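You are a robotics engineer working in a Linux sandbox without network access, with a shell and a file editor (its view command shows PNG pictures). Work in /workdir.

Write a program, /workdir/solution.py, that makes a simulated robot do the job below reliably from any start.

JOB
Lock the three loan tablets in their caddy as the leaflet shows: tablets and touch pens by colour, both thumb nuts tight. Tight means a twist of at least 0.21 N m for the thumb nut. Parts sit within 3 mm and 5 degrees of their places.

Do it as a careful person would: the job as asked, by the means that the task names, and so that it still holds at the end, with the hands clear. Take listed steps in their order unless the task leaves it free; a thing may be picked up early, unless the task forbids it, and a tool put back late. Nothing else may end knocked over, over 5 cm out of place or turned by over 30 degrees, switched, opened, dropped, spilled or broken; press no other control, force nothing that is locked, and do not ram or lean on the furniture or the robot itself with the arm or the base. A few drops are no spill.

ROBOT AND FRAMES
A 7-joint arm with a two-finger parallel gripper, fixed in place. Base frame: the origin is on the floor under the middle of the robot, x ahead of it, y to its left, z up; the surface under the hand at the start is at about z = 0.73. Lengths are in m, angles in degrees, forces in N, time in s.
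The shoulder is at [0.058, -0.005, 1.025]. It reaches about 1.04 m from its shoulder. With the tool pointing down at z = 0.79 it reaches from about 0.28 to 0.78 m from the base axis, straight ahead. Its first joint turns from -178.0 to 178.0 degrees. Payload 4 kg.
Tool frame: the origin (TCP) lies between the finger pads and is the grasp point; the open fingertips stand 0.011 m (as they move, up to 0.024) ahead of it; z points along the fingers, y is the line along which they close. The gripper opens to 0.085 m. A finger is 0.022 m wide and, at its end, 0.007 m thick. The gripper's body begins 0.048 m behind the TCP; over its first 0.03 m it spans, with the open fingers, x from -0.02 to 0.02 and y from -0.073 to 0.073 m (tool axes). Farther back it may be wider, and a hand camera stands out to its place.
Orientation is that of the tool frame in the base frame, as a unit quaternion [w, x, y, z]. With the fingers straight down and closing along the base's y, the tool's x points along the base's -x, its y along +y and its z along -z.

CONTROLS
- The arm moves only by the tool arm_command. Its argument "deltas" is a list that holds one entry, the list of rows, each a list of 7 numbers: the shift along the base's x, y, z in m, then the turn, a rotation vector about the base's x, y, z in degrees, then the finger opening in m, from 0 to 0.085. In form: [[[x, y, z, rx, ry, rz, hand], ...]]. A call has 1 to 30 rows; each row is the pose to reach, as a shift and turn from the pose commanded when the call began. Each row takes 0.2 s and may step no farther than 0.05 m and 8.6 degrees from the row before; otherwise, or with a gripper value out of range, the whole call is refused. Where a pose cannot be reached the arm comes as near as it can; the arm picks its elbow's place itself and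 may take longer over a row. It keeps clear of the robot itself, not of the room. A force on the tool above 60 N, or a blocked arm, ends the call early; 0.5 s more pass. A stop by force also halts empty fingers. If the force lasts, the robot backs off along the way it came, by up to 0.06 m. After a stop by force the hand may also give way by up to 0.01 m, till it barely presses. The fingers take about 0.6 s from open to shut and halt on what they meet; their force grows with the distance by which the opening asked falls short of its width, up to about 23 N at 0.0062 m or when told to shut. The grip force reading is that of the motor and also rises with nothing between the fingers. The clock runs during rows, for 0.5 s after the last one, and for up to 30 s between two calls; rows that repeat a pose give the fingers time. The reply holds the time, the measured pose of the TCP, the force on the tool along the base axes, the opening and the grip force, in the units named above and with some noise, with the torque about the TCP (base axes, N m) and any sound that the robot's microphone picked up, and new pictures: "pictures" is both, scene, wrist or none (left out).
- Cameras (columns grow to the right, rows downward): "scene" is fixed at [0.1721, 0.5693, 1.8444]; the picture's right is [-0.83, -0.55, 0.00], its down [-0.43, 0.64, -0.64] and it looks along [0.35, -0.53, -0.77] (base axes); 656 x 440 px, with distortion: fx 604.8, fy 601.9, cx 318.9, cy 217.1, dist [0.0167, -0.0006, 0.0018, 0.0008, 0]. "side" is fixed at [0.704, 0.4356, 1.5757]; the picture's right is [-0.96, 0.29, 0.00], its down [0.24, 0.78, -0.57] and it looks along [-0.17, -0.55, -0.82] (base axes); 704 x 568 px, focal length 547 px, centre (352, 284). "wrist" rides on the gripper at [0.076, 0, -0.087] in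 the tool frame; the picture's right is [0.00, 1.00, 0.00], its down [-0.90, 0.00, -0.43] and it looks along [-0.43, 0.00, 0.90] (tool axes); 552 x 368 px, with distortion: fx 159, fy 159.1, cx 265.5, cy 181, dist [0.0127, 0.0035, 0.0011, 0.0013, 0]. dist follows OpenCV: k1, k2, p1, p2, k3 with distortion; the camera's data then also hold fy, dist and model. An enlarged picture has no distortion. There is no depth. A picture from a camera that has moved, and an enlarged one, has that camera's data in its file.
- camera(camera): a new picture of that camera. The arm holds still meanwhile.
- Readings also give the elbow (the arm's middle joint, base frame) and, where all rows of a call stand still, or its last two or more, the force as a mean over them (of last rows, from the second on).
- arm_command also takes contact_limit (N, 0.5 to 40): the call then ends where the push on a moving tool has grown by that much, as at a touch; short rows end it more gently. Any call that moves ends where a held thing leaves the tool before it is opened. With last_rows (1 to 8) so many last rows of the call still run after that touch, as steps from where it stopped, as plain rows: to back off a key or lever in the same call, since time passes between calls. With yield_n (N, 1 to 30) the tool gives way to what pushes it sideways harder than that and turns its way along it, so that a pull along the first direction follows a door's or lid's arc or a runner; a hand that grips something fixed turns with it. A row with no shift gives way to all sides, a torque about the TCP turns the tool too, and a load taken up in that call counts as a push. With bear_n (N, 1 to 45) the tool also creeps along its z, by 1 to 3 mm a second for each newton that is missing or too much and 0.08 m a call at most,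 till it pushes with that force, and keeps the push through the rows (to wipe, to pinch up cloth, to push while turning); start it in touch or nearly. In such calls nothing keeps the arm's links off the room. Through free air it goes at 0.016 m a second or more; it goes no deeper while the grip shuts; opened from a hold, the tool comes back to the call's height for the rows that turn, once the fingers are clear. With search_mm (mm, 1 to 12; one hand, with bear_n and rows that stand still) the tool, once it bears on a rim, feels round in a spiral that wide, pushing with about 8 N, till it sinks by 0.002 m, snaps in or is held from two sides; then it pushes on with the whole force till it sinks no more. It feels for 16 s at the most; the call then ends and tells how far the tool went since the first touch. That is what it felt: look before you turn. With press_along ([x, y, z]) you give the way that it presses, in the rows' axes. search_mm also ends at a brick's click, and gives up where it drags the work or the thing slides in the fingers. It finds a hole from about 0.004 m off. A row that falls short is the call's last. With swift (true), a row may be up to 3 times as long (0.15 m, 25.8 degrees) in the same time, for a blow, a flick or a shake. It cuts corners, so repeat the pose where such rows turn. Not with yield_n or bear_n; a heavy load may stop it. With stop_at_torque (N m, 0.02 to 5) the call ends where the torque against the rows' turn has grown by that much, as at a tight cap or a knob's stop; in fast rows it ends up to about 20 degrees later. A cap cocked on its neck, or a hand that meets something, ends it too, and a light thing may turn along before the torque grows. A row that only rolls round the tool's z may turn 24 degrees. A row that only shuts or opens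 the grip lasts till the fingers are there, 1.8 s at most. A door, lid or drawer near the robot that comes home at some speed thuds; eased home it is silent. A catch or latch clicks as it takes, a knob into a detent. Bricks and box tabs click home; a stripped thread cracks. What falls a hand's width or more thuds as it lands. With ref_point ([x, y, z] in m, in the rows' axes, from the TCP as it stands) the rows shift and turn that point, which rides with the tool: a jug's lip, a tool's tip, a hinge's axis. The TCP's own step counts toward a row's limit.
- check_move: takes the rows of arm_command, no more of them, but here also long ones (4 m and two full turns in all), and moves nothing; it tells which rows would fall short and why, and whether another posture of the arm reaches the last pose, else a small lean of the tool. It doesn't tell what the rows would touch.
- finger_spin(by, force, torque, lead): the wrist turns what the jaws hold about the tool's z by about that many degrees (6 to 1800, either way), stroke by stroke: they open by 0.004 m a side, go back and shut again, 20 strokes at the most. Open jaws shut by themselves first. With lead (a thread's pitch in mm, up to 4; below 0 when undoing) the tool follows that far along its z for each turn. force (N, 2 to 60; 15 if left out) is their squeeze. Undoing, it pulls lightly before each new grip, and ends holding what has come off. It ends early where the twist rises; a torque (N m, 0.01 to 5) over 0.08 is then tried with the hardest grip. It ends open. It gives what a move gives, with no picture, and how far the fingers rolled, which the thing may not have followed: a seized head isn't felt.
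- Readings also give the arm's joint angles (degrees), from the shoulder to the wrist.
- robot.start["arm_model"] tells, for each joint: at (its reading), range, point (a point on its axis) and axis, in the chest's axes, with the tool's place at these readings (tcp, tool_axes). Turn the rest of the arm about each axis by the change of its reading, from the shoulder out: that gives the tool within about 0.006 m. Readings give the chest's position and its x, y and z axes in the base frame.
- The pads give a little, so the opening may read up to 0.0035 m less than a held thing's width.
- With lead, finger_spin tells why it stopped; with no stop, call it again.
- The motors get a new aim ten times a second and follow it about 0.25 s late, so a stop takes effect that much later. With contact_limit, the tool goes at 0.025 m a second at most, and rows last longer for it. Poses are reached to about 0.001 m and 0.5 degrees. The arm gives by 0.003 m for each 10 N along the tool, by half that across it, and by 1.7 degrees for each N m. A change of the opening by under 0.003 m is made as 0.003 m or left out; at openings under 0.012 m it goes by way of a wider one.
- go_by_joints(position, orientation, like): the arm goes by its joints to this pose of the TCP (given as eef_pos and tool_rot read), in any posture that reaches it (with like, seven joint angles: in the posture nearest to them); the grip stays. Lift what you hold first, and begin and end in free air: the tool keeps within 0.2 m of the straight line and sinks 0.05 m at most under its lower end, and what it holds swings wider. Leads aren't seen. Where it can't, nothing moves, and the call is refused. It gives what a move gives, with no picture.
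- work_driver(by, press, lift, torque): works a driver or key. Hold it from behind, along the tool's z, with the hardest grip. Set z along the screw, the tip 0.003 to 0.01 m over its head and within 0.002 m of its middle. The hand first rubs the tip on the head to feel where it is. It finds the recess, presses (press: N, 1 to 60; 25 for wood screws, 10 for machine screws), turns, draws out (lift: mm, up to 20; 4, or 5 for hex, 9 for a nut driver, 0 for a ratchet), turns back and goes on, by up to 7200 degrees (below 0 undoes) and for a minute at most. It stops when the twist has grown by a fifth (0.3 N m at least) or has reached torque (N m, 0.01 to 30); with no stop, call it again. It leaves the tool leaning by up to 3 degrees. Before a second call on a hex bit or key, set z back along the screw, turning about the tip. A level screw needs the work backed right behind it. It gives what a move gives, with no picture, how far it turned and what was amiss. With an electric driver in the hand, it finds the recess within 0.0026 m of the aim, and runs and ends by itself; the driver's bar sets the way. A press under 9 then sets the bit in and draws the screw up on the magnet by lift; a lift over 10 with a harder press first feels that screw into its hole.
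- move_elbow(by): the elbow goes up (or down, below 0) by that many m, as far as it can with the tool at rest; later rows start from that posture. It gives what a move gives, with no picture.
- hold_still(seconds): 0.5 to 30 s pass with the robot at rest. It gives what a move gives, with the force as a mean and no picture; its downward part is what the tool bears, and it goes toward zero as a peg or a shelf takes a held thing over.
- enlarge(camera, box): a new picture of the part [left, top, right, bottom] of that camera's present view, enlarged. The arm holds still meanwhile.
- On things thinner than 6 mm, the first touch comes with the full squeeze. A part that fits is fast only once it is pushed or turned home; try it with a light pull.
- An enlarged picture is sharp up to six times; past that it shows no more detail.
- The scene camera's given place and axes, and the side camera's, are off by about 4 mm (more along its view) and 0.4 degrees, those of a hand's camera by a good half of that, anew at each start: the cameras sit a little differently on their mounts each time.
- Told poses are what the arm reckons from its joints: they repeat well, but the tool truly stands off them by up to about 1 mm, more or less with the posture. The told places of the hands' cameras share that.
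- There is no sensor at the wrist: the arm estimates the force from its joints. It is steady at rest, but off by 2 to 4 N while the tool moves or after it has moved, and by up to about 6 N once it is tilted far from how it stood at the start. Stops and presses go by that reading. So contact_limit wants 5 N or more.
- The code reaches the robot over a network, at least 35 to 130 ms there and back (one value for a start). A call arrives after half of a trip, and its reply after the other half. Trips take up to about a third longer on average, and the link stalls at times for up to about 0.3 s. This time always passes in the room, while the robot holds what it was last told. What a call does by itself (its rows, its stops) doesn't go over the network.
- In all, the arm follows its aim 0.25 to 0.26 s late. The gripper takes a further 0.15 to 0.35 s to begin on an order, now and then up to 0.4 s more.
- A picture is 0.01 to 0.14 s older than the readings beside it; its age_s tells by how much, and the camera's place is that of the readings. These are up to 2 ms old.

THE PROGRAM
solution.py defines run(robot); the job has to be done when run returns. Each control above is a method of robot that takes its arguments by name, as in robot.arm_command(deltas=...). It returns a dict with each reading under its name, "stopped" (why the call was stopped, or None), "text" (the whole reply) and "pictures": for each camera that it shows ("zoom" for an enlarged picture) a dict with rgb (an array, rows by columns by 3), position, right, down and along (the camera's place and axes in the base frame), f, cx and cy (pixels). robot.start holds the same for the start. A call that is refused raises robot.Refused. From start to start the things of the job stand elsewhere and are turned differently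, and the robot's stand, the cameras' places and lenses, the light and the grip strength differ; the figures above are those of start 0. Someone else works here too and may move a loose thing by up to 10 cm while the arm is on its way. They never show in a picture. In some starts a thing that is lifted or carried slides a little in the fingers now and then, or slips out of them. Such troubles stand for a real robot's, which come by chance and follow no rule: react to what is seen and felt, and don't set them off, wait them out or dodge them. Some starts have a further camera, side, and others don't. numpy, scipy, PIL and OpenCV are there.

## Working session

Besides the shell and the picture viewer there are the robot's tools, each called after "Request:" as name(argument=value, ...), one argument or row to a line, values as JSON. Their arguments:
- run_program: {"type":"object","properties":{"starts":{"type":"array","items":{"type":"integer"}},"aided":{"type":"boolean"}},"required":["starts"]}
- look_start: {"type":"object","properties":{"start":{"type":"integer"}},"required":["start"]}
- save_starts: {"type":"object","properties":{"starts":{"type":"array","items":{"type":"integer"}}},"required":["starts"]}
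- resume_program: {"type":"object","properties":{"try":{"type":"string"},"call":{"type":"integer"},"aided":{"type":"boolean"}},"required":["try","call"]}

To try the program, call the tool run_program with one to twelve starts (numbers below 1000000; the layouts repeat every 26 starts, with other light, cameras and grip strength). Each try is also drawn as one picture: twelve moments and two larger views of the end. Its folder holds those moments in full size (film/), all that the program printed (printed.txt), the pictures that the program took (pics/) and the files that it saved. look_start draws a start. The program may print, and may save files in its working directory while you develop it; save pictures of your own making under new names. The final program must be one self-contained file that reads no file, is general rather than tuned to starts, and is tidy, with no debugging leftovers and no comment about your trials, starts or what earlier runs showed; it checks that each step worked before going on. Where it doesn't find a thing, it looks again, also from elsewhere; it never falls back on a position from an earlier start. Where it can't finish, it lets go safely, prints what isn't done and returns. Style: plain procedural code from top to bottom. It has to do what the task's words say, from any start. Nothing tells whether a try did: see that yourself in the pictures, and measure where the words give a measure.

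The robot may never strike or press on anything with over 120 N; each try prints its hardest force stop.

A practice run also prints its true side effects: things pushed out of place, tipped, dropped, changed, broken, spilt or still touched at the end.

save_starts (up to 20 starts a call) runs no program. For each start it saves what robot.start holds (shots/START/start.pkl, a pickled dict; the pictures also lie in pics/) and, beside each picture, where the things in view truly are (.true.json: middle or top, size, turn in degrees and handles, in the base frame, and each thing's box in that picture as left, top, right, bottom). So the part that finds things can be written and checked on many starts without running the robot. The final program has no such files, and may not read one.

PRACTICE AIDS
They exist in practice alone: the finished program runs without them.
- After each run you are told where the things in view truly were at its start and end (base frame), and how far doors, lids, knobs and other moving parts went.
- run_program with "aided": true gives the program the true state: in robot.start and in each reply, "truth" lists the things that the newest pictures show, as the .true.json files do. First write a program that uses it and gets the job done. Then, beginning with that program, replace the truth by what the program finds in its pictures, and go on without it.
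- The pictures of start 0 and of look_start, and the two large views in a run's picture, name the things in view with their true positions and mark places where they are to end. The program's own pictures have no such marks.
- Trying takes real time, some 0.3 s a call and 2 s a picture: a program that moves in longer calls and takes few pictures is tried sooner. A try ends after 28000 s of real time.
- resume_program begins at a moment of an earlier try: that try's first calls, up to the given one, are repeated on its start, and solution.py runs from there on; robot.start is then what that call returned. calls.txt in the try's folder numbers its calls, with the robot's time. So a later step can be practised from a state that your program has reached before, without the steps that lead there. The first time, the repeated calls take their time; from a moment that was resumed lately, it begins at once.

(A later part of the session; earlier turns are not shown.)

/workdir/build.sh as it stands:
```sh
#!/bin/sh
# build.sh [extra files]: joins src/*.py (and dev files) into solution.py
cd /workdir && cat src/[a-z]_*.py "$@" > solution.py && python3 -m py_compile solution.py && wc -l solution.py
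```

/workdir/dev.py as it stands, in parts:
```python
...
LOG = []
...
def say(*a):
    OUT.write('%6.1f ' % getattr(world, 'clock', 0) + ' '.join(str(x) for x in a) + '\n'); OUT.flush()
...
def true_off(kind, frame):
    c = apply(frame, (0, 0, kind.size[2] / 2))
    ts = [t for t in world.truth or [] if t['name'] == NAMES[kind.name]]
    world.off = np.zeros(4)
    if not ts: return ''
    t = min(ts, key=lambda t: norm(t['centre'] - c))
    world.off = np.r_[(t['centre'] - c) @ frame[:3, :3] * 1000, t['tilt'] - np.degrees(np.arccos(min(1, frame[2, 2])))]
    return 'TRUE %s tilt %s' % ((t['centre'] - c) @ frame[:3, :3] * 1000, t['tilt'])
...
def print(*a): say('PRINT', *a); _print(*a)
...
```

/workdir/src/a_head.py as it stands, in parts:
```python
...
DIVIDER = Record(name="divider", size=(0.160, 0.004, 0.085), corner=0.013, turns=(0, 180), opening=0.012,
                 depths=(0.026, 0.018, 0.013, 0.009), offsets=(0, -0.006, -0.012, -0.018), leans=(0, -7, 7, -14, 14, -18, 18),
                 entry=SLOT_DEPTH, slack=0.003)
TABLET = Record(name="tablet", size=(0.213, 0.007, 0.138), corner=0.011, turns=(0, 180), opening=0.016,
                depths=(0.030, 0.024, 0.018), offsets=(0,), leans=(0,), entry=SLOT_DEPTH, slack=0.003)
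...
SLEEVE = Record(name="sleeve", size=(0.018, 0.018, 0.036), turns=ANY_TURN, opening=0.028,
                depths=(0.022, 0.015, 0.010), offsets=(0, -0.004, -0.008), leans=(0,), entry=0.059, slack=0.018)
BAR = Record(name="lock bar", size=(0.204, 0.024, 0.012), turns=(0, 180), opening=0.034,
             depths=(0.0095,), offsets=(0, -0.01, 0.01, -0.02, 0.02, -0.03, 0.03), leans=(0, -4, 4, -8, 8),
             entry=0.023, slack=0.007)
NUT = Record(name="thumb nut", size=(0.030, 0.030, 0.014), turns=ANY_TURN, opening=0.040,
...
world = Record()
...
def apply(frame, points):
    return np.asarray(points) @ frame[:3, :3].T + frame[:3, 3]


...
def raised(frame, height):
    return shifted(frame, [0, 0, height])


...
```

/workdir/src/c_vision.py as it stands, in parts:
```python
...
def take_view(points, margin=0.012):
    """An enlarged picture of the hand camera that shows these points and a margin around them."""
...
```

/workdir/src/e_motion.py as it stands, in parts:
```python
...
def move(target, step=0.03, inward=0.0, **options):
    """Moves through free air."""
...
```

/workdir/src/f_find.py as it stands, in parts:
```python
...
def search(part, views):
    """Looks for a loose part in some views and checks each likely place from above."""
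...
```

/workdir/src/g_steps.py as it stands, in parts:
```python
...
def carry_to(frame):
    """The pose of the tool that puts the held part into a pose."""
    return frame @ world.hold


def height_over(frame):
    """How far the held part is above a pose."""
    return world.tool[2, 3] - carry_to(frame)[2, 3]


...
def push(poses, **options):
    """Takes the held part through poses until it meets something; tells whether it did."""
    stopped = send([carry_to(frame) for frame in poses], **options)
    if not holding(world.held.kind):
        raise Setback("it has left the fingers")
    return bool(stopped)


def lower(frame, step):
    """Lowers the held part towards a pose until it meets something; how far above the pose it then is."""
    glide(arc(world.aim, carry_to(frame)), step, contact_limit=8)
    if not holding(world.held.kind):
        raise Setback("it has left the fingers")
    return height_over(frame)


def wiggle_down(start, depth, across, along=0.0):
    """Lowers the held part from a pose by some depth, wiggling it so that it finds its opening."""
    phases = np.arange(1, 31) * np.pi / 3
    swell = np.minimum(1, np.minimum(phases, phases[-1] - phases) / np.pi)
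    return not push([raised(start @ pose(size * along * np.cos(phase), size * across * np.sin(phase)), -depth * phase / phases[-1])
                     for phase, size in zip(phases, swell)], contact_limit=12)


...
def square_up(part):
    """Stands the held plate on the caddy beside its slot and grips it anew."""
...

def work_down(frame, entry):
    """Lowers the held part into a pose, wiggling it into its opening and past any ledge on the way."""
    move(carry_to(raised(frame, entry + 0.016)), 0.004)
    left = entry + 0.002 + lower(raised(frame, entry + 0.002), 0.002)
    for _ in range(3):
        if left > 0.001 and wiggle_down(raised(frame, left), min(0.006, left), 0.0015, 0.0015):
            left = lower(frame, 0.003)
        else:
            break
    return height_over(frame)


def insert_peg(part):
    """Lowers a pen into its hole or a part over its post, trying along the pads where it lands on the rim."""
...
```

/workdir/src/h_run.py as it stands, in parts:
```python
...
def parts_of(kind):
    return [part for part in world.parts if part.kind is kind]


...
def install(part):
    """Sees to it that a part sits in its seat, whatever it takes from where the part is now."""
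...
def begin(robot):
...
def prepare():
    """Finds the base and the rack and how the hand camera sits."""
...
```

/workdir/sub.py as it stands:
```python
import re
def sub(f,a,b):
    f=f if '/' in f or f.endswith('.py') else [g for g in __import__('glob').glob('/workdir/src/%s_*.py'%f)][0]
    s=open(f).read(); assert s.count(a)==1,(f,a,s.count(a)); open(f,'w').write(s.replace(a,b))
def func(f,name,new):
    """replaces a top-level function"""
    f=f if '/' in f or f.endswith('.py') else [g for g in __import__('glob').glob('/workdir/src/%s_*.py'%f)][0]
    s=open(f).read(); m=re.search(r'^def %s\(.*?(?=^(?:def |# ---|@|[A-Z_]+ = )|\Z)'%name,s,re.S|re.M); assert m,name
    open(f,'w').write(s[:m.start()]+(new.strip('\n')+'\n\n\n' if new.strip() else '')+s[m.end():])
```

```bash
cd /workdir; grep -H "SQUARED\|slot_in False\|slot_in True left \([3-9]\|[1-9][0-9]\)" runs/029_start*/dev.txt runs/033_start*/dev.txt | sed 's/runs.//; s/.dev.txt//' | cut -c1-120 | head -70; python3 - <<'EOF'
import glob,re,numpy as np
for kind in ('divider','tablet'):
    xs=[]
    for f in glob.glob('/workdir/runs/029_start*/dev.txt')+glob.glob('/workdir/runs/033_start*/dev.txt'):
        cur=None;first=False
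        for l in open(f):
            if 'INSTALL' in l: cur=l.split()[2]; first=True
            if cur==kind and first and '   held TRUE' in l:
                xs.append([float(x) for x in re.search(r'TRUE \[([^\]]*)\]',l).group(1).split()]); first=False
    xs=np.array(xs); print(kind,len(xs),np.median(xs,0),xs.std(0),np.percentile(xs[:,0],[2,10,25,50,75,90,98]))
EOF
```

```text
029_start10: 322.0   slot_in True left 11.5
029_start10: 339.2   SQUARED [-0.1  0.  -0.6] TRUE [ 2.3  0.1 -0.7] tilt 0
029_start10: 355.3   slot_in True left 13.0
029_start10: 371.9   SQUARED [-0.1  0.  -0.2] TRUE [ 2.1 -0.  -1.1] tilt 0
029_start20: 111.1   slot_in True left 3.2
029_start20: 128.8   SQUARED [ 0.7  0.  -0.4] TRUE [ 0.1  0.1 -0.7] tilt 0
029_start20: 212.0   slot_in True left 4.7
029_start20: 228.9   SQUARED [ 0.2  0.  -0.4] TRUE [-1.   0.  -0.6] tilt 0
029_start20: 414.0   slot_in False left 42.2
029_start20: 427.8   SQUARED [-0.1  0.   0. ] TRUE [-3.1 -0.5 -0.5] tilt 0
029_start22: 303.2   slot_in True left 14.1
029_start22: 319.8   SQUARED [ 0.3  0.  -0.2] TRUE [ 2.5  0.  -0.8] tilt 0
029_start22: 336.1   slot_in True left 14.7
029_start22: 353.7   SQUARED [ 0.3  0.  -0.7] TRUE [ 2.6  0.1 -0.1] tilt 0
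029_start7: 252.5   slot_in True left 4.5
029_start7: 273.0   SQUARED [-0.4  0.  -2. ] TRUE [-0.3 -0.9  0.2] tilt 0
029_start7: 463.6   slot_in True left 7.4
029_start7: 480.5   SQUARED [-0.4  0.  -0.5] TRUE [-0.4 -1.  -0.5] tilt 0
033_start32: 352.4   slot_in True left 5.4
033_start32: 369.2   SQUARED [ 0.   0.  -0.2] TRUE [-1.  -0.3 -0.1] tilt 0
033_start32: 444.3   slot_in True left 5.1
033_start32: 461.2   SQUARED [-0.   0.   0.1] TRUE [-0.   0.1 -0.2] tilt 0
033_start34: 236.7   slot_in True left 6.2
033_start34: 254.5   SQUARED [-0.2  0.  -0.4] TRUE [-1.5 -0.5  0.3] tilt 0
033_start39: 301.4   slot_in True left 11.1
033_start39: 318.2   SQUARED [-0.1  0.  -0.4] TRUE [ 3.8  0.3 -0.7] tilt 0
033_start39: 334.4   slot_in True left 14.9
033_start39: 351.8   SQUARED [-0.   0.  -0.5] TRUE [ 4.2  0.5 -0.2] tilt 0
033_start39: 368.3   slot_in True left 13.4
033_start39: 384.6   SQUARED [-0.5  0.   0.1] TRUE [ 2.7 -0.3 -0.7] tilt 0
033_start40: 108.6   slot_in True left 5.1
033_start40: 125.7   SQUARED [-0.   0.  -0.3] TRUE [-0.7 -0.5  0.1] tilt 0
033_start40: 209.6   slot_in True left 8.5
033_start40: 226.4   SQUARED [ 0.   0.  -0.5] TRUE [-1.9  0.2 -0.5] tilt 0
033_start40: 242.5   slot_in True left 17.4
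033_start40: 259.1   SQUARED [-0.9  0.  -0.8] TRUE [-2.  -0.5 -0.1] tilt 0
033_start40: 275.3   slot_in True left 16.9
033_start40: 292.2   SQUARED [-0.3  0.  -0.6] TRUE [-5.3  0.  -0.6] tilt 0
033_start40: 311.0   slot_in True left 10.2
033_start40: 329.8   SQUARED [-0.2  0.  -1.4] TRUE [-9.4 -0.4 -0.2] tilt 0
033_start40: 348.6   slot_in True left 10.1
033_start40: 365.5   SQUARED [-0.8  0.  -1.2] TRUE [-12.6  -0.5   0.2] tilt 0
033_start40: 384.5   slot_in True left 14.3
033_start40: 404.1   SQUARED [-0.2  0.  -1.3] TRUE [-15.3  -0.3  -0.7] tilt 0
033_start40: 435.2   slot_in True left 10.1
033_start40: 453.7   SQUARED [ 0.6  0.  -1.1] TRUE [-18.4   0.2   0.4] tilt 0
033_start40: 472.5   slot_in True left 9.0
033_start40: 489.4   SQUARED [-0.5  0.  -0.2] TRUE [-19.7  -0.5  -0.5] tilt 0
033_start40: 507.9   slot_in True left 9.5
033_start40: 525.0   SQUARED [ 0.3  0.  -0.1] TRUE [-26.5  -0.   -0.6] tilt 0
033_start40: 543.5   slot_in True left 9.1
033_start40: 560.5   SQUARED [-0.4  0.  -0.1] TRUE [-33.1  -0.1  -0.3] tilt 0
033_start40: 579.4   slot_in True left 7.9
033_start40: 596.0   SQUARED [-0.3  0.  -0.4] TRUE [-39.9   0.4  -0.5] tilt 0
033_start40: 614.9   slot_in True left 7.3
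033_start40: 632.2   SQUARED [-0.5  0.  -0.4] TRUE [-44.8  -0.    0.5] tilt 0
033_start40: 663.7   slot_in True left 6.3
033_start40: 680.9   SQUARED [-0.5  0.  -0. ] TRUE [-51.6   0.5  -0.2] tilt 0
033_start40: 699.9   slot_in True left 5.3
033_start40: 717.1   SQUARED [ 0.2  0.  -0.4] TRUE [-55.4  -0.1  -0.2] tilt 0
033_start40: 736.0   slot_in True left 4.5
033_start40: 754.7   SQUARED [-0.6  0.  -0.5] TRUE [-61.5   0.1  -0.5] tilt 0
033_start40: 773.7   slot_in True left 3.5
033_start40: 792.2   SQUARED [-0.4  0.  -0.6] TRUE [-69.   -0.2  -0.7] tilt 0
033_start40: 811.2   slot_in True left 3.5
033_start40: 831.8   SQUARED [-0.4  0.  -0.9] TRUE [-74.4  -0.3  -0.1] tilt 0
033_start40: 850.8   slot_in True left 4.0
033_start40: 869.7   SQUARED [-0.3  0.  -0.1] TRUE [-80.9   0.5   0.4] tilt 0
033_start42: 109.5   slot_in True left 3.3
033_start42: 128.7   SQUARED [ 0.4  0.  -1.9] TRUE [-1.8  0.2 -1.9] tilt 0
divider 74 [-0.65 -0.1  -0.5 ] [1.05899483 0.43381746 1.7350262 ] [-1.654 -1.5   -1.1   -0.65  -0.2    0.61   2.426]
tablet 54 [-0.7 -0.2 -0.4] [0.77596128 0.5169321  3.31575406] [-2.164 -1.3   -1.    -0.7   -0.225  0.27   0.788]
```

```bash
cd /workdir; cat > p.py <<'EOF'
from sub import *
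func('g','work_down','''
def work_down(frame, entry):
    """Lowers the held part into a pose, wiggling it into its opening and past any ledge on the way."""
    move(carry_to(raised(frame, entry + 0.016)), 0.004)
    left = entry + 0.002 + lower(raised(frame, entry + 0.002), 0.002)
    for _ in range(2):
        if left > 0.001 and wiggle_down(raised(frame, left), min(0.006, left), 0.0015, 0.0015):
            left = lower(frame, 0.003)
    for _ in range(4):
        if world.held.kind in (SLEEVE, BAR) and world.held.kind.slack < height_over(frame) < entry - 0.005:
            push([world.aim @ inv(world.hold)] * 3, search_mm=2, bear_n=6, press_along=[0, 0, -1])
    return height_over(frame)
''')
sub('a','entry=0.023, slack=0.007','entry=0.023, slack=0.003')
EOF
python3 p.py
cat > x.py <<'EOF'
def _run(robot):
    begin(robot); prepare()
    inner = globals()['insert_plate']
    def insert_plate(part):
        for k in range(2):
            frame = world.tool @ inv(world.hold)
            take_view(apply(frame, [(part.kind.size[0] / 2 - 0.01, 0, part.kind.size[2])]), 0.02)
            say('  ENDVIEW', len(LOG) - 1, true_off(part.kind, frame))
            if k == 0: square_up(part)
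        inner(part)
    globals()['insert_plate'] = insert_plate
    for part in parts_of(DIVIDER) + parts_of(TABLET)[:2]:
        install(part)
EOF
sh build.sh dev.py x.py
```

```text
1495 solution.py
```

Request:
run_program(
  starts=[40,39,10,3,22],
  aided=true,
)

```text
start 40: the program ran to its end; ended at 1254 s after 516 calls; force stops 0; side effects: caddy tablet pink is still touched; picture: runs/035_start40/film.png
truly, at the start (base frame, m): caddy base middle [0.619, -0.227, 0.815], turned -85.0 degrees; loan tablet middle [0.605, 0.083, 0.803], turned -90.0 degrees; loan tablet middle [0.605, 0.115, 0.803], turned -90.0 degrees; loan tablet middle [0.605, 0.148, 0.803], turned -90.0 degrees; divider middle [0.605, 0.18, 0.776], turned -90.0 degrees; divider middle [0.605, 0.207, 0.776], turned -90.0 degrees; divider middle [0.605, 0.234, 0.776], turned -90.0 degrees; divider middle [0.605, 0.261, 0.776], turned -90.0 degrees; touch pen middle [0.63, 0.32, 0.789], turned -90.0 degrees; touch pen middle [0.67, 0.32, 0.789], turned -90.0 degrees; touch pen middle [0.71, 0.32, 0.789], turned -90.0 degrees; lock bar middle [0.347, -0.109, 0.736], turned -105.0 degrees; spacer sleeve middle [0.46, 0.092, 0.748], turned 105.0 degrees; spacer sleeve middle [0.76, 0.302, 0.748], turned -162.0 degrees; thumb nut middle [0.431, -0.007, 0.737], turned 101.0 degrees; thumb nut middle [0.615, -0.001, 0.737], turned 102.0 degrees
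truly, at the end (base frame, m): caddy base middle [0.619, -0.227, 0.815], turned -85.0 degrees; loan tablet middle [0.605, 0.083, 0.803], turned -90.0 degrees; loan tablet middle [0.605, 0.115, 0.803], turned -90.0 degrees; loan tablet middle [0.568, -0.2, 0.841], turned -85.0 degrees; divider middle [0.632, -0.205, 0.778], turned -85.0 degrees; divider middle [0.635, -0.245, 0.778], turned -85.0 degrees; divider middle [0.627, -0.166, 0.778], turned -85.0 degrees; divider middle [0.638, -0.285, 0.778], turned -85.0 degrees; touch pen middle [0.63, 0.32, 0.789], turned -90.0 degrees; touch pen middle [0.67, 0.32, 0.789], turned -90.0 degrees; touch pen middle [0.71, 0.32, 0.789], turned -90.0 degrees; lock bar middle [0.347, -0.109, 0.736], turned -105.0 degrees; spacer sleeve middle [0.46, 0.092, 0.748], turned 105.0 degrees; spacer sleeve middle [0.76, 0.302, 0.748], turned -162.0 degrees; thumb nut middle [0.431, -0.007, 0.737], turned 101.0 degrees; thumb nut middle [0.615, -0.001, 0.737], turned 102.0 degrees
pink tablet: it was not found
pink tablet: it was not found
pink tablet: it does not go into its slot
pink tablet: it does not go into its slot
pink tablet: it does not go into its slot
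Traceback (most recent call last):
  File "solution.py", line 1480, in run
    try: _run(Spy(robot))
         ~~~~^^^^^^^^^^^^
  File "solution.py", line 1495, in _run
    install(part)
    ~~~~~~~^^^^^^
  File "solution.py", line 1416, in outer
    r = inner(*a, **k)
  File "solution.py", line 1310, in install
    raise Setback(f"{name_of(part)}: {trouble or 'it does not stay upright'}")
<run_path>.Setback: pink tablet: it does not go into its slot

start 39: the program ran to its end; ended at 501 s after 229 calls; force stops 0; side effects: caddy divider0 is still touched; picture: runs/035_start39/film.png
truly, at the start (base frame, m): caddy base middle [0.656, -0.109, 0.815], turned -91.0 degrees; loan tablet middle [0.655, 0.183, 0.803], turned -90.0 degrees; loan tablet middle [0.655, 0.215, 0.803], turned -90.0 degrees; loan tablet middle [0.655, 0.248, 0.803], turned -90.0 degrees; divider middle [0.655, 0.28, 0.776], turned -90.0 degrees; divider middle [0.655, 0.307, 0.776], turned -90.0 degrees; divider middle [0.655, 0.334, 0.776], turned -90.0 degrees; divider middle [0.655, 0.361, 0.776], turned -90.0 degrees; touch pen middle [0.68, 0.42, 0.789], turned -90.0 degrees; touch pen middle [0.72, 0.42, 0.789], turned -90.0 degrees; touch pen middle [0.76, 0.42, 0.789], turned -90.0 degrees; lock bar middle [0.703, 0.034, 0.736], turned 2.0 degrees; spacer sleeve middle [0.605, 0.416, 0.748], turned 63.0 degrees; spacer sleeve middle [0.614, 0.127, 0.748], turned -135.0 degrees; thumb nut middle [0.529, 0.126, 0.737], turned 39.0 degrees; thumb nut middle [0.536, 0.068, 0.737], turned -92.0 degrees
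truly, at the end (base frame, m): caddy base middle [0.656, -0.109, 0.815], turned -91.0 degrees; loan tablet middle [0.655, 0.183, 0.803], turned -90.0 degrees; loan tablet middle [0.655, 0.215, 0.803], turned -90.0 degrees; loan tablet middle [0.655, 0.248, 0.803], turned -90.0 degrees; divider middle [0.65, 0.283, 0.79], turned -90.0 degrees; divider middle [0.67, -0.129, 0.778], turned -91.0 degrees; divider middle [0.67, -0.05, 0.778], turned -91.0 degrees; divider middle [0.669, -0.169, 0.778], turned -91.0 degrees; touch pen middle [0.68, 0.42, 0.789], turned -90.0 degrees; touch pen middle [0.72, 0.42, 0.789], turned -90.0 degrees; touch pen middle [0.76, 0.42, 0.789], turned -90.0 degrees; lock bar middle [0.703, 0.034, 0.736], turned 2.0 degrees; spacer sleeve middle [0.605, 0.416, 0.748], turned 63.0 degrees; thumb nut middle [0.529, 0.126, 0.737], turned 39.0 degrees; thumb nut middle [0.536, 0.068, 0.737], turned -92.0 degrees; castor body middle [0.473, 0.442, 0.74], turned -90.0 degrees
divider: the arm was stopped on its way (stopped in row 7: the arm was blocked; the commanded pose is now the measured one)
divider: the arm fell short of its pose
divider: the arm was stopped on its way (stopped in row 7: the arm was blocked; the commanded pose is now the measured one)
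divider: the arm was stopped on its way (stopped in row 7: the arm was blocked; the commanded pose is now the measured one)
divider: the arm was stopped on its way (stopped in row 8: the arm was blocked; the commanded pose is now the measured one)
divider: the arm was stopped on its way (stopped in row 7: the arm was blocked; the commanded pose is now the measured one)
divider: the arm was stopped on its way (stopped in row 8: the arm was blocked; the commanded pose is now the measured one)
Traceback (most recent call last):
  File "solution.py", line 1480, in run
    try: _run(Spy(robot))
         ~~~~^^^^^^^^^^^^
  File "solution.py", line 1495, in _run
    install(part)
    ~~~~~~~^^^^^^
  File "solution.py", line 1416, in outer
    r = inner(*a, **k)
  File "solution.py", line 1310, in install
    raise Setback(f"{name_of(part)}: {trouble or 'it does not stay upright'}")
<run_path>.Setback: divider: the arm was stopped on its way (stopped in row 8: the arm was blocked; the commanded pose is now the measured one)

start 10: the program ran to its end; ended at 547 s after 243 calls; force stops 0; side effects: caddy divider0 is still touched; picture: runs/035_start10/film.png
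truly, at the start (base frame, m): caddy base middle [0.68, 0.251, 0.815], turned -66.0 degrees; loan tablet middle [0.511, 0.486, 0.803], turned -45.0 degrees; loan tablet middle [0.488, 0.509, 0.803], turned -45.0 degrees; loan tablet middle [0.465, 0.532, 0.803], turned -45.0 degrees; divider middle [0.442, 0.555, 0.776], turned -45.0 degrees; divider middle [0.423, 0.574, 0.776], turned -45.0 degrees; divider middle [0.404, 0.593, 0.776], turned -45.0 degrees; divider middle [0.385, 0.612, 0.776], turned -45.0 degrees; touch pen middle [0.361, 0.672, 0.789], turned -45.0 degrees; touch pen middle [0.389, 0.7, 0.789], turned -45.0 degrees; touch pen middle [0.417, 0.728, 0.789], turned -45.0 degrees; lock bar middle [0.585, 0.416, 0.736], turned 47.0 degrees; spacer sleeve middle [0.356, 0.399, 0.748], turned -151.0 degrees; spacer sleeve middle [0.327, 0.446, 0.748], turned 137.0 degrees; thumb nut middle [0.39, 0.244, 0.737], turned 142.0 degrees; thumb nut middle [0.513, 0.427, 0.737], turned 55.0 degrees
truly, at the end (base frame, m): caddy base middle [0.68, 0.25, 0.815], turned -66.0 degrees; loan tablet middle [0.511, 0.486, 0.803], turned -45.0 degrees; loan tablet middle [0.488, 0.509, 0.803], turned -45.0 degrees; loan tablet middle [0.465, 0.532, 0.803], turned -45.0 degrees; divider middle [0.438, 0.555, 0.788], turned -45.0 degrees; divider middle [0.701, 0.238, 0.778], turned -66.0 degrees; divider middle [0.667, 0.311, 0.778], turned -66.0 degrees; divider middle [0.717, 0.202, 0.778], turned -66.0 degrees; touch pen middle [0.361, 0.672, 0.789], turned -45.0 degrees; touch pen middle [0.389, 0.7, 0.789], turned -45.0 degrees; touch pen middle [0.417, 0.728, 0.789], turned -45.0 degrees; lock bar middle [0.585, 0.416, 0.736], turned 47.0 degrees;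 spacer sleeve middle [0.356, 0.399, 0.748], turned -151.0 degrees; spacer sleeve middle [0.327, 0.446, 0.748], turned 137.0 degrees; thumb nut middle [0.39, 0.244, 0.737], turned 142.0 degrees; thumb nut middle [0.513, 0.427, 0.737], turned 55.0 degrees
divider: the arm was stopped on its way (stopped in row 6: the arm was blocked; the commanded pose is now the measured one)
divider: the arm was stopped on its way (stopped in row 6: the arm was blocked; the commanded pose is now the measured one)
divider: the arm was stopped on its way (stopped in row 6: the arm was blocked; the commanded pose is now the measured one)
divider: the arm was stopped on its way (stopped in row 6: the arm was blocked; the commanded pose is now the measured one)
divider: the arm was stopped on its way (stopped in row 6: the arm was blocked; the commanded pose is now the measured one)
divider: the arm was stopped on its way (stopped in row 6: the arm was blocked; the commanded pose is now the measured one)
divider: the arm was stopped on its way (stopped in row 6: the arm was blocked; the commanded pose is now the measured one)
Traceback (most recent call last):
  File "solution.py", line 1480, in run
    try: _run(Spy(robot))
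         ~~~~^^^^^^^^^^^^
  File "solution.py", line 1495, in _run
    install(part)
    ~~~~~~~^^^^^^
  File "solution.py", line 1416, in outer
    r = inner(*a, **k)
  File "solution.py", line 1310, in install
    raise Setback(f"{name_of(part)}: {trouble or 'it does not stay upright'}")
<run_path>.Setback: divider: the arm was stopped on its way (stopped in row 6: the arm was blocked; the commanded pose is now the measured one)

start 3: the program ran to its end; ended at 636 s after 265 calls; force stops 0; side effects: none; picture: runs/035_start3/film.png
truly, at the start (base frame, m): caddy base middle [0.608, -0.114, 0.815], turned 82.0 degrees; loan tablet middle [0.605, 0.183, 0.803], turned -90.0 degrees; loan tablet middle [0.605, 0.215, 0.803], turned -90.0 degrees; loan tablet middle [0.605, 0.248, 0.803], turned -90.0 degrees; divider middle [0.605, 0.28, 0.776], turned -90.0 degrees; divider middle [0.605, 0.307, 0.776], turned -90.0 degrees; divider middle [0.605, 0.334, 0.776], turned -90.0 degrees; divider middle [0.605, 0.361, 0.776], turned -90.0 degrees; touch pen middle [0.63, 0.42, 0.789], turned -90.0 degrees; touch pen middle [0.67, 0.42, 0.789], turned -90.0 degrees; touch pen middle [0.71, 0.42, 0.789], turned -90.0 degrees; lock bar middle [0.459, 0.058, 0.736], turned -177.0 degrees; spacer sleeve middle [0.441, 0.296, 0.748], turned -86.0 degrees; spacer sleeve middle [0.745, 0.31, 0.748], turned -104.0 degrees; thumb nut middle [0.317, 0.07, 0.737], turned -70.0 degrees; thumb nut middle [0.588, 0.131, 0.737], turned 43.0 degrees
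truly, at the end (base frame, m): caddy base middle [0.608, -0.114, 0.815], turned 82.0 degrees; loan tablet middle [0.595, -0.113, 0.805], turned 82.0 degrees; loan tablet middle [0.605, 0.215, 0.803], turned -90.0 degrees; loan tablet middle [0.59, -0.152, 0.805], turned 82.0 degrees; divider middle [0.592, -0.132, 0.778], turned -98.0 degrees; divider middle [0.597, -0.092, 0.778], turned -98.0 degrees; divider middle [0.586, -0.173, 0.779], turned -98.0 degrees; divider middle [0.603, -0.053, 0.778], turned -98.0 degrees; touch pen middle [0.63, 0.42, 0.789], turned -90.0 degrees; touch pen middle [0.67, 0.42, 0.789], turned -90.0 degrees; touch pen middle [0.71, 0.42, 0.789], turned -90.0 degrees; lock bar middle [0.459, 0.058, 0.736], turned -177.0 degrees; spacer sleeve middle [0.441, 0.296, 0.748], turned -86.0 degrees; spacer sleeve middle [0.745, 0.31, 0.748], turned -104.0 degrees; thumb nut middle [0.317, 0.07, 0.737], turned -70.0 degrees; thumb nut middle [0.588, 0.131, 0.737], turned 43.0 degrees
pink tablet: the arm was stopped on its way (stopped in row 13: the held thing left the tool; the commanded pose is now the measured one)

start 22: the program ran to its end; ended at 501 s after 228 calls; force stops 0; side effects: caddy divider0 is still touched; picture: runs/035_start22/film.png
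truly, at the start (base frame, m): caddy base middle [0.591, -0.489, 0.815], turned -93.0 degrees; loan tablet middle [0.605, -0.217, 0.803], turned -90.0 degrees; loan tablet middle [0.605, -0.185, 0.803], turned -90.0 degrees; loan tablet middle [0.605, -0.152, 0.803], turned -90.0 degrees; divider middle [0.605, -0.12, 0.776], turned -90.0 degrees; divider middle [0.605, -0.093, 0.776], turned -90.0 degrees; divider middle [0.605, -0.066, 0.776], turned -90.0 degrees; divider middle [0.605, -0.039, 0.776], turned -90.0 degrees; touch pen middle [0.63, 0.02, 0.789], turned -90.0 degrees; touch pen middle [0.67, 0.02, 0.789], turned -90.0 degrees; touch pen middle [0.71, 0.02, 0.789], turned -90.0 degrees; lock bar middle [0.643, -0.349, 0.736], turned -180.0 degrees; spacer sleeve middle [0.772, -0.056, 0.748], turned -27.0 degrees; spacer sleeve middle [0.747, -0.097, 0.748], turned -163.0 degrees; thumb nut middle [0.371, -0.42, 0.737], turned 27.0 degrees; thumb nut middle [0.442, -0.324, 0.737], turned -81.0 degrees
truly, at the end (base frame, m): caddy base middle [0.591, -0.489, 0.815], turned -93.0 degrees; loan tablet middle [0.605, -0.217, 0.803], turned -90.0 degrees; loan tablet middle [0.605, -0.185, 0.803], turned -90.0 degrees; loan tablet middle [0.605, -0.153, 0.803], turned -90.0 degrees; divider middle [0.601, -0.116, 0.801], turned -90.0 degrees; divider middle [0.604, -0.51, 0.778], turned -93.0 degrees; divider middle [0.608, -0.43, 0.778], turned -93.0 degrees; divider middle [0.602, -0.55, 0.778], turned -93.0 degrees; touch pen middle [0.63, 0.02, 0.789], turned -90.0 degrees; touch pen middle [0.67, 0.02, 0.789], turned -90.0 degrees; touch pen middle [0.71, 0.02, 0.789], turned -90.0 degrees; lock bar middle [0.643, -0.349, 0.736], turned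 -180.0 degrees; spacer sleeve middle [0.772, -0.056, 0.748], turned -27.0 degrees; spacer sleeve middle [0.747, -0.097, 0.748], turned -163.0 degrees; thumb nut middle [0.371, -0.42, 0.737], turned 27.0 degrees; thumb nut middle [0.442, -0.324, 0.737], turned -81.0 degrees
divider: it does not lie flat between the fingers
divider: the arm fell short of its pose
divider: it is no longer where it was
divider: the arm fell short of its pose
divider: the arm was stopped on its way (stopped in row 3: the held thing left the tool; the commanded pose is now the measured one)
divider: it is no longer where it was
divider: the arm fell short of its pose
Traceback (most recent call last):
  File "solution.py", line 1480, in run
    try: _run(Spy(robot))
         ~~~~^^^^^^^^^^^^
  File "solution.py", line 1495, in _run
    install(part)
    ~~~~~~~^^^^^^
  File "solution.py", line 1416, in outer
    r = inner(*a, **k)
  File "solution.py", line 1310, in install
    raise Setback(f"{name_of(part)}: {trouble or 'it does not stay upright'}")
<run_path>.Setback: divider: the arm fell short of its pose
```

```bash
cd /workdir; for s in 39 10 22; do echo == $s; awk '/INSTALL divider/{c++} c>=4' runs/035_start$s/dev.txt | cut -c1-200 | head -24; done
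```

```text
== 39
 281.4 INSTALL divider None [ 0. 20.] call 120
 287.6    v29 divider [-0.2 -0.1  0.  -0. ] 1.00 TRUE [-0.4 -0.8 -0.9] tilt 0
 287.6   grip (0, 0.026, -0.012, -18) 0 0 ease 3.6 cpu 0.6
 292.8    v30 divider [-0.  -0.   0.  -0.1] 0.82 TRUE [-0.4 -0.8 -0.9] tilt 0
 299.7   taken gap 0.0087 hold [0.3 0.  1.4] F 38.8 call 128
 302.9       SLID #129 divider ['install', 'lift', 'move'] z 825 TRUE [0.3 7.5 1.1] tilt 4 [8.1, 0.9, -16.2] 0.0087
 305.3       SLID #130 divider ['install', 'lift', 'move'] z 835 TRUE [ 3.9  5.7 -0.2] tilt 9 [-0.8, -3.2, -1.7] 0.0071
 305.3    #130 arm_command ['stops so far: 1', 'stopped in row 7: the arm was blocked; the commanded pose is now the measured one']
 305.3 PRINT divider: the arm was stopped on its way (stopped in row 7: the arm was blocked; the commanded pose is now the measured one)
 318.9 PRINT divider: the arm fell short of its pose
 332.5    v31 divider [-1.8  1.7  0.   0.3] 1.00 TRUE [-0.7 -1.5  0.1] tilt 1
 332.5   grip (8, 0.026, 0, -18) 0 0 ease 3.5 cpu 0.5
 337.6    v32 divider [-0.   0.2  0.  -0.3] 0.87 TRUE [-0.7 -1.6  0.1] tilt 1
 345.7   taken gap 0.0087 hold [0.6 0.  1.9] F 38.7 call 152
 348.9       SLID #153 divider ['install', 'lift', 'move'] z 824 TRUE [0.4 7.7 1.3] tilt 4 [11.9, -1.0, -16.7] 0.0092
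 351.3       SLID #154 divider ['install', 'lift', 'move'] z 835 TRUE [ 5.6  6.8 -0.2] tilt 9 [-0.7, -4.0, -2.5] 0.008
 351.3    #154 arm_command ['stops so far: 2', 'stopped in row 7: the arm was blocked; the commanded pose is now the measured one']
 351.3 PRINT divider: the arm was stopped on its way (stopped in row 7: the arm was blocked; the commanded pose is now the measured one)
 370.0    v33 divider [ 1.1 -0.3  0.   0.2] 1.00 TRUE [-0.8 -1.3  0.1] tilt 1
 370.0   grip (8, 0.026, 0, -18) 0 0 ease 3.5 cpu 0.4
 374.9    v34 divider [ 0.   0.4  0.  -0.3] 1.00 TRUE [-0.8 -1.7  0.1] tilt 1
 382.8   taken gap 0.0092 hold [0.7 0.  0.9] F 38.3 call 171
 386.0       SLID #172 divider ['install', 'lift', 'move'] z 824 TRUE [1.4 7.8 0.5] tilt 4 [9.5, -3.1, -16.2] 0.0092
 388.4       SLID #173 divider ['install', 'lift', 'move'] z 834 TRUE [ 5.1  6.7 -0.7] tilt 8 [-0.9, -3.3, -5.2] 0.008
== 10
 296.3 INSTALL divider None [ 0. 20.] call 123
 302.3    v31 divider [ 0.3  0.1  0.  -0. ] 1.00 TRUE [-1.2 -0.5 -1. ] tilt 0
 302.3   grip (0, 0.026, -0.012, -18) 0 0 ease 3.5 cpu 0.5
 307.5    v32 divider [-0.   0.4  0.   0. ] 0.79 TRUE [-1.2 -0.9 -1. ] tilt 0
 314.5   taken gap 0.0092 hold [0.6 0.  1. ] F 28.5 call 131
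 317.7       SLID #132 divider ['install', 'lift', 'move'] z 830 TRUE [3.7 7.3 0.2] tilt 7 [-2.3, -3.7, -11.9] 0.0088
 320.1    #133 arm_command ['stops so far: 1', 'stopped in row 6: the arm was blocked; the commanded pose is now the measured one']
 320.1 PRINT divider: the arm was stopped on its way (stopped in row 6: the arm was blocked; the commanded pose is now the measured one)
 338.9    v33 divider [-0.8  0.9  0.  -0. ] 1.00 TRUE [-1.1 -1.1  0. ] tilt 1
 338.9   grip (8, 0.026, 0, -18) 0 0 ease 3.5 cpu 0.3
 343.9    v34 divider [-0.  -0.2  0.  -0.1] 0.86 TRUE [-1.1 -0.9  0. ] tilt 1
 350.8   taken gap 0.0092 hold [0.4 0.  1.3] F 28.8 call 149
 354.0       SLID #150 divider ['install', 'lift', 'move'] z 832 TRUE [ 4.4  7.7 -0.1] tilt 7 [-2.0, -4.1, -11.4] 0.0088
 356.3       SLID #151 divider ['install', 'lift', 'move'] z 834 TRUE [ 4.5  6.5 -0.6] tilt 8 [0.3, -0.6, -1.7] 0.008
 356.3    #151 arm_command ['stops so far: 2', 'stopped in row 6: the arm was blocked; the commanded pose is now the measured one']
 356.3 PRINT divider: the arm was stopped on its way (stopped in row 6: the arm was blocked; the commanded pose is now the measured one)
 374.7    v35 divider [-1.1  0.4  0.   0.1] 1.00 TRUE [-0.7 -0.6  0. ] tilt 1
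 374.7   grip (8, 0.026, 0, -18) 0 0 ease 3.5 cpu 0.4
 379.7    v36 divider [-0.   0.1  0.  -0.1] 0.65 TRUE [-0.7 -0.7  0. ] tilt 1
 386.4   taken gap 0.0092 hold [0.2 0.  1.1] F 29.0 call 167
 389.6       SLID #168 divider ['install', 'lift', 'move'] z 833 TRUE [ 4.7  7.5 -0.9] tilt 8 [-1.7, -5.3, -11.9] 0.0088
 391.9    #169 arm_command ['stops so far: 3', 'stopped in row 6: the arm was blocked; the commanded pose is now the measured one']
 391.9 PRINT divider: the arm was stopped on its way (stopped in row 6: the arm was blocked; the commanded pose is now the measured one)
 410.1    v37 divider [ 3.4 -1.8  0.  -0. ] 1.00 TRUE [-1.3 -0.3 -1. ] tilt 0
== 22
 291.9 INSTALL divider None [ 0. 20.] call 123
 298.2    v30 divider [ 0.2 -0.5  0.  -0.1] 1.00 TRUE [-0.9 -0.  -0.7] tilt 0
 298.2   grip (0, 0.026, -0.012, -18) 0 0 ease 3.3 cpu 0.9
 303.9    v31 divider [-0.   0.4  0.   0. ] 0.84 TRUE [-0.9 -0.4 -0.7] tilt 0
 311.0   taken gap 0.0092 hold [0.2 0.  0.8] F 26.9 call 131
 314.2       SLID #132 divider ['install', 'lift', 'move'] z 849 TRUE [-4.   7.3 -8. ] tilt 10 [6.0, 0.8, -9.9] 0.0072
 315.3 PRINT divider: it does not lie flat between the fingers
 334.1    v32 divider [ 0.1 -0.2  0.  -0.2] 0.87 TRUE [-4.  -0.2 11.3] tilt 9
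 334.1   grip (0, 0.026, -0.012, -18) 0 0 ease 3.3 cpu 0.9
 339.9    v33 divider [ 0.  -3.5  0.   3. ] 0.43 TRUE [-3.8  3.5 11.3] tilt 9
 349.6   taken gap 0.0124 hold [ 0.3  0.  -0.8] F 24.9 call 151
 353.0       SLID #152 divider ['install', 'lift', 'move'] z 843 TRUE [-1.7  8.2 -1.5] tilt 18 [9.6, -4.6, -18.8] 0.0104
 354.6       SLID #153 divider ['install', 'lift', 'move'] z 847 TRUE [-1.9  8.5 -3.9] tilt 18 [9.7, -3.0, -19.1] 0.0104
 354.6 PRINT divider: the arm fell short of its pose
 373.5    v34 divider [-0.8  1.8  0.  -0.1] 0.87 TRUE [-4.2 -1.1 11.3] tilt 9
 373.5   grip (8, 0.026, 0, -18) 0 0 ease 3.3 cpu 0.6
 378.7    v35 divider [-0.  -1.2  0.   0.1] 0.29 TRUE [-4.2  0.2 11.3] tilt 9
 378.7 PRINT divider: it is no longer where it was
 393.4    v36 divider [ 0.1 -0.1  0.   0.2] 0.87 TRUE [-4.3 -0.9 11.3] tilt 9
 393.4   grip (8, 0.026, 0, -18) 0 0 ease 3.3 cpu 0.8
 398.9    v37 divider [ 0.   0.1  0.  -0.9] 0.41 TRUE [-4.3 -1.  11.3] tilt 9
 407.1   taken gap 0.0124 hold [0.5 0.  1.8] F 24.9 call 182
 410.3       SLID #183 divider ['install', 'lift', 'move'] z 842 TRUE [-2.4  8.   0.1] tilt 16 [9.2, -6.9, -17.4] 0.0092
 411.7       SLID #184 divider ['install', 'lift', 'move'] z 847 TRUE [-1.2  8.5 -3.1] tilt 17 [9.1, -6.2, -17.9] 0.0088
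```

```bash
cd /workdir; awk '/INSTALL tablet/{c++} c>=1' runs/035_start40/dev.txt | grep -v "wiggled\|lowered\|stopped in row" | cut -c1-200 | head -80
```

```text
 358.5 INSTALL tablet pink [ 0. 40.] call 153
 365.1    v36 tablet [0.  0.3 0.  0. ] 0.65 TRUE [-0.5 -0.6 -0.1] tilt 0
 365.1    v36 tablet [0.  0.3 0.  0. ] 0.65 TRUE [-7.5 -0.6 -0.1] tilt 0
 365.1    v36 tablet [ 0.  -4.7  0.   0. ] 0.70 TRUE [-5.4 -0.6 -0.1] tilt 0
 365.1    v36 tablet [-0.  0.  0.  0.] 0.00 TRUE [-0.5 -7.3 -0.1] tilt 0
 365.1    v36 tablet [ 0.  -4.7  0.   0. ] 0.67 TRUE [ 4.5 -0.6 -0.1] tilt 0
 365.1    v36 tablet [0.  0.3 0.  0. ] 0.67 TRUE [ 6.5 -0.6 -0.1] tilt 0
 365.1    v36 tablet [0.  5.2 0.  0. ] 0.68 TRUE [ 4.5 -0.6 -0.1] tilt 0
 365.1    v36 tablet [-0.   7.3  0.   0. ] 0.68 TRUE [-0.5 -0.6 -0.1] tilt 0
 365.1    v36 tablet [0.  5.2 0.  0. ] 0.72 TRUE [-5.4 -0.5 -0.1] tilt 0
 365.1   grip (16, 0.03, 0, 0) 0 0 ease 4.0 cpu 0.0
 369.9    v37 tablet [ 0.  -0.5  0.   0. ] 0.91 TRUE [-5.4 -0.  -0.1] tilt 0
 377.3   taken gap 0.007 hold [0.4 0.  0.5] F 22.4 call 161
 380.7       SLID #162 tablet ['install', 'lift', 'move'] z 902 TRUE [-5.1  0.4 -0.3] tilt 1 [0.5, 0.3, -4.6] 0.007
 392.5    v38 base [-0.3 -0.6  0.6  0. ] 0.93
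 392.5    held TRUE [-5.3 -0.7 -0.4] tilt 0 q [-8.9, 37.1, 22.1, 84.8, -28.7, 49.4, 46.9]
 392.5   ENDVIEW 39 TRUE [-5.3 -0.7 -0.4] tilt 0
 407.0   SQUARED [-0.3  0.   0.6] TRUE [-5.6 -0.5 -0.6] tilt 0
 407.0   ENDVIEW 40 TRUE [-5.6 -0.5 -0.6] tilt 0
 423.6       SLID #179 tablet ['insert_plate', 'slot_in', 'push'] z 877 TRUE [-3.  -0.3 -0.7] tilt 2 [0.0, 0.4, -2.3] 0.007
 425.7   slot_in True left 3.6
 437.9       SLID #184 tablet ['insert_plate', 'square_up', 'set_fingers'] z 890 TRUE [-4.5 -0.8 -0.2] tilt 0 [1.0, 0.6, 1.6] 0.016
 442.8   SQUARED [ 0.2  0.  -0. ] TRUE [-3.7 -0.1 -0.5] tilt 0
 442.8    v41 base [ 0.3  0.4  0.5 -0. ] 0.89
 442.8    held TRUE [-3.7 -0.1 -0.5] tilt 0 q [-10.5, 37.5, 21.0, 84.5, -28.1, 49.0, 47.5]
 459.5       SLID #192 tablet ['insert_plate', 'slot_in', 'push'] z 876 TRUE [-2.7 -0.4 -0.5] tilt 2 [0.3, 0.4, -1.7] 0.007
 461.7   slot_in True left 1.8
 461.7    before release TRUE [-2.1 -0.4  1.9] tilt 1
 467.8    after release TRUE [-1.1 -0.5 -0.1] tilt 0
 469.7    v42 base [-0.   0.1 -0.   0. ] 0.97
 469.7    v43 tablet [-0.   0.   0.  -0.4] 0.52 TRUE [-1.  -0.7 -0.1] tilt 0
 469.7    v43 tablet [-0.   0.7  0.  -0.4] 0.52 TRUE [-8.  -0.7 -0.1] tilt 0
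 469.7    v43 tablet [-0.  -4.5  0.  -0.4] 0.55 TRUE [-6.4 -0.7 -0.1] tilt 0
 469.7    v43 tablet [ 0.   3.8  0.  -0. ] 0.32 TRUE [ -1.7 -11.4  -0.1] tilt 0
 469.7    v43 tablet [-0.  -5.4  0.  -0.4] 0.49 TRUE [ 3.4 -0.6 -0.1] tilt 0
 469.7    v43 tablet [-0.  -0.6  0.  -0.4] 0.53 TRUE [ 5.9 -0.6 -0.1] tilt 0
 469.7    v43 tablet [ 0.   4.5  0.  -0.4] 0.51 TRUE [ 4.3 -0.6 -0.1] tilt 0
 469.7    v43 tablet [-0.   7.   0.  -0.4] 0.50 TRUE [-0.4 -0.6 -0.1] tilt 0
 469.7    v43 tablet [ 0.   5.4  0.  -0.4] 0.53 TRUE [-5.5 -0.7 -0.1] tilt 0
 469.7 PRINT pink tablet: it was not found
 484.2    v44 tablet [ 0.   0.4  0.  -0.1] 0.35 TRUE [ -5.4 -33.4  -0.1] tilt 0
 484.2    v44 tablet [ 0.   0.4  0.  -0.1] 0.36 TRUE [-12.4 -33.4  -0.1] tilt 0
 484.2    v44 tablet [-0.  -4.6  0.  -0.1] 0.35 TRUE [-10.4 -33.4  -0.1] tilt 0
 484.2    v44 tablet [ 0. -0.  0.  0.] 0.00 TRUE [ -5.5 -40.   -0.1] tilt 0
 484.2    v44 tablet [ 0.  -4.6  0.  -0.1] 0.36 TRUE [ -0.5 -33.4  -0.1] tilt 0
 484.2    v44 tablet [-0.  -0.6  0.   1.2] 0.22 TRUE [  0.8 -32.5  -0.1] tilt 0
 484.2    v44 tablet [ 0.   3.3  0.  -0. ] 0.36 TRUE [ -0.5 -31.4  -0.1] tilt 0
 484.2    v44 tablet [0.  5.4 0.  0. ] 0.35 TRUE [ -5.5 -31.4  -0.1] tilt 0
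 484.2    v44 tablet [0.  3.3 0.  0. ] 0.35 TRUE [-10.4 -31.3  -0.1] tilt 0
 489.8    v45 base [-0.1 -0.1  0.1  0. ] 0.97
 489.8    v46 tablet [-0.   0.2  0.  -0.4] 0.66 TRUE [-1.  -0.7 -0.1] tilt 0
 489.8    v46 tablet [-0.   0.9  0.  -0.4] 0.73 TRUE [-7.9 -0.8 -0.1] tilt 0
 489.8    v46 tablet [-0.  -4.3  0.  -0.4] 0.66 TRUE [-6.3 -0.7 -0.1] tilt 0
 489.8    v46 tablet [-0.  -6.8  0.  -0.4] 0.66 TRUE [-1.6 -0.7 -0.1] tilt 0
 489.8    v46 tablet [-0.  -5.2  0.  -0.4] 0.62 TRUE [ 3.5 -0.7 -0.1] tilt 0
 489.8    v46 tablet [-0.  -0.4  0.  -0.4] 0.66 TRUE [ 6.  -0.7 -0.1] tilt 0
 489.8    v46 tablet [ 0.   4.7  0.  -0.4] 0.65 TRUE [ 4.4 -0.7 -0.1] tilt 0
 489.8    v46 tablet [ 0.1  7.2  0.  -0.4] 0.66 TRUE [-0.4 -0.7 -0.1] tilt 0
 489.8    v46 tablet [ 0.   5.6  0.  -0.4] 0.68 TRUE [-5.5 -0.8 -0.1] tilt 0
 489.8   grip (24, 0.03, 0, 0) 0 0 ease 3.9 cpu 0.0
 494.3    v47 tablet [ 0.  -0.1  0.   0. ] 0.51 TRUE [-7.9 -0.7 -0.1] tilt 0
 501.6   taken gap 0.0077 hold [0.1 0.  0.3] F 21.8 call 215
 503.8    before release TRUE [-1.9  0.6  0.9] tilt 1
 509.1    after release TRUE [-1.9  0.6 -0.1] tilt 0
 510.9    v48 base [ 0.3 -0.1  0.  -0. ] 0.96
 510.9    v49 tablet [-0.   0.5  0.  -0.3] 0.42 TRUE [-2.2  0.2 -0.1] tilt 0
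 510.9    v49 tablet [0.  1.6 0.  0. ] 0.52 TRUE [-9.2 -0.2 -0.1] tilt 0
 510.9    v49 tablet [-0.  -4.   0.  -0.4] 0.48 TRUE [-7.6  0.1 -0.1] tilt 0
 510.9    v49 tablet [-0.  -6.5  0.  -0.3] 0.45 TRUE [-2.9  0.2 -0.1] tilt 0
 510.9    v49 tablet [-0.  -4.9  0.  -0.3] 0.42 TRUE [ 2.3  0.2 -0.1] tilt 0
 510.9    v49 tablet [0.  0.3 0.  0. ] 0.52 TRUE [ 4.7 -0.2 -0.1] tilt 0
 510.9    v49 tablet [0.  5.4 0.  0. ] 0.52 TRUE [ 3.1 -0.2 -0.1] tilt 0
 510.9    v49 tablet [0.  7.4 0.  0.3] 0.32 TRUE [-1.6  0.3 -0.1] tilt 0
 510.9    v49 tablet [ 0.   5.8  0.  -0.4] 0.41 TRUE [-6.7  0.2 -0.1] tilt 0
 510.9 PRINT pink tablet: it was not found
 523.1    v50 tablet [-0.   0.7  0.   0.3] 0.61 TRUE [-8.9 -0.4 -0.1] tilt 0
 523.1    v50 tablet [-0.   1.3  0.   0.3] 0.67 TRUE [-15.8  -0.4  -0.1] tilt 0
 523.1    v50 tablet [ 0.  -3.8  0.   0.3] 0.63 TRUE [-14.2  -0.4  -0.1] tilt 0
 523.1    v50 tablet [ 0.  -6.2  0.   0.3] 0.61 TRUE [-9.4 -0.4 -0.1] tilt 0
 523.1    v50 tablet [ 0.  -4.6  0.   0.3] 0.59 TRUE [-4.3 -0.4 -0.1] tilt 0
```

```bash
cd /workdir; export OMP_NUM_THREADS=1 OPENBLAS_NUM_THREADS=1; python3 lv.py 35:40/36,43,46,49 2 520; grep -h ENDVIEW runs/035_start3/dev.txt runs/035_start40/dev.txt | head -24
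```

```text
  83.6   ENDVIEW 11 TRUE [-1.1 -0.1  0.2] tilt 0
  98.2   ENDVIEW 12 TRUE [-1.1  0.7 -0.9] tilt 0
 161.9   ENDVIEW 18 TRUE [-1.   0.5  0.8] tilt 0
 176.6   ENDVIEW 19 TRUE [-0.9  0.5 -0.5] tilt 0
 238.3   ENDVIEW 25 TRUE [-1.6  0.1 -7.7] tilt 1
 252.7   ENDVIEW 26 TRUE [-0.7 -0.1 -1. ] tilt 0
 312.4   ENDVIEW 32 TRUE [-0.8  0.5 -0.8] tilt 0
 326.9   ENDVIEW 33 TRUE [-0.9  0.4 -0.2] tilt 0
 442.5   ENDVIEW 41 TRUE [2.9 0.2 0.8] tilt 0
 457.3   ENDVIEW 42 TRUE [ 3.9  0.5 -0.5] tilt 0
 594.3   ENDVIEW 50 TRUE [-0.2  0.3 -0.4] tilt 1
 610.1   ENDVIEW 51 TRUE [ 1.   0.1 -0.1] tilt 0
  88.1   ENDVIEW 11 TRUE [-0.9  0.2 -0.4] tilt 0
 102.8   ENDVIEW 12 TRUE [-0.4 -0.4 -0.7] tilt 0
 166.9   ENDVIEW 18 TRUE [-0.7 -0.6 -0.5] tilt 0
 181.6   ENDVIEW 19 TRUE [-1.7 -0.3 -0.2] tilt 0
 242.2   ENDVIEW 25 TRUE [-0.6  0.3  0.6] tilt 0
 256.9   ENDVIEW 26 TRUE [-0.8  0.2 -0.6] tilt 0
 318.0   ENDVIEW 32 TRUE [-0.7 -0.4 -0.7] tilt 0
 332.7   ENDVIEW 33 TRUE [-0.5  0.2  0.2] tilt 0
 392.5   ENDVIEW 39 TRUE [-5.3 -0.7 -0.4] tilt 0
 407.0   ENDVIEW 40 TRUE [-5.6 -0.5 -0.6] tilt 0
 545.8   ENDVIEW 53 TRUE [-15.6  -0.6  -0.1] tilt 1
 560.5   ENDVIEW 54 TRUE [-15.1  -0.1  -0.1] tilt 0
```

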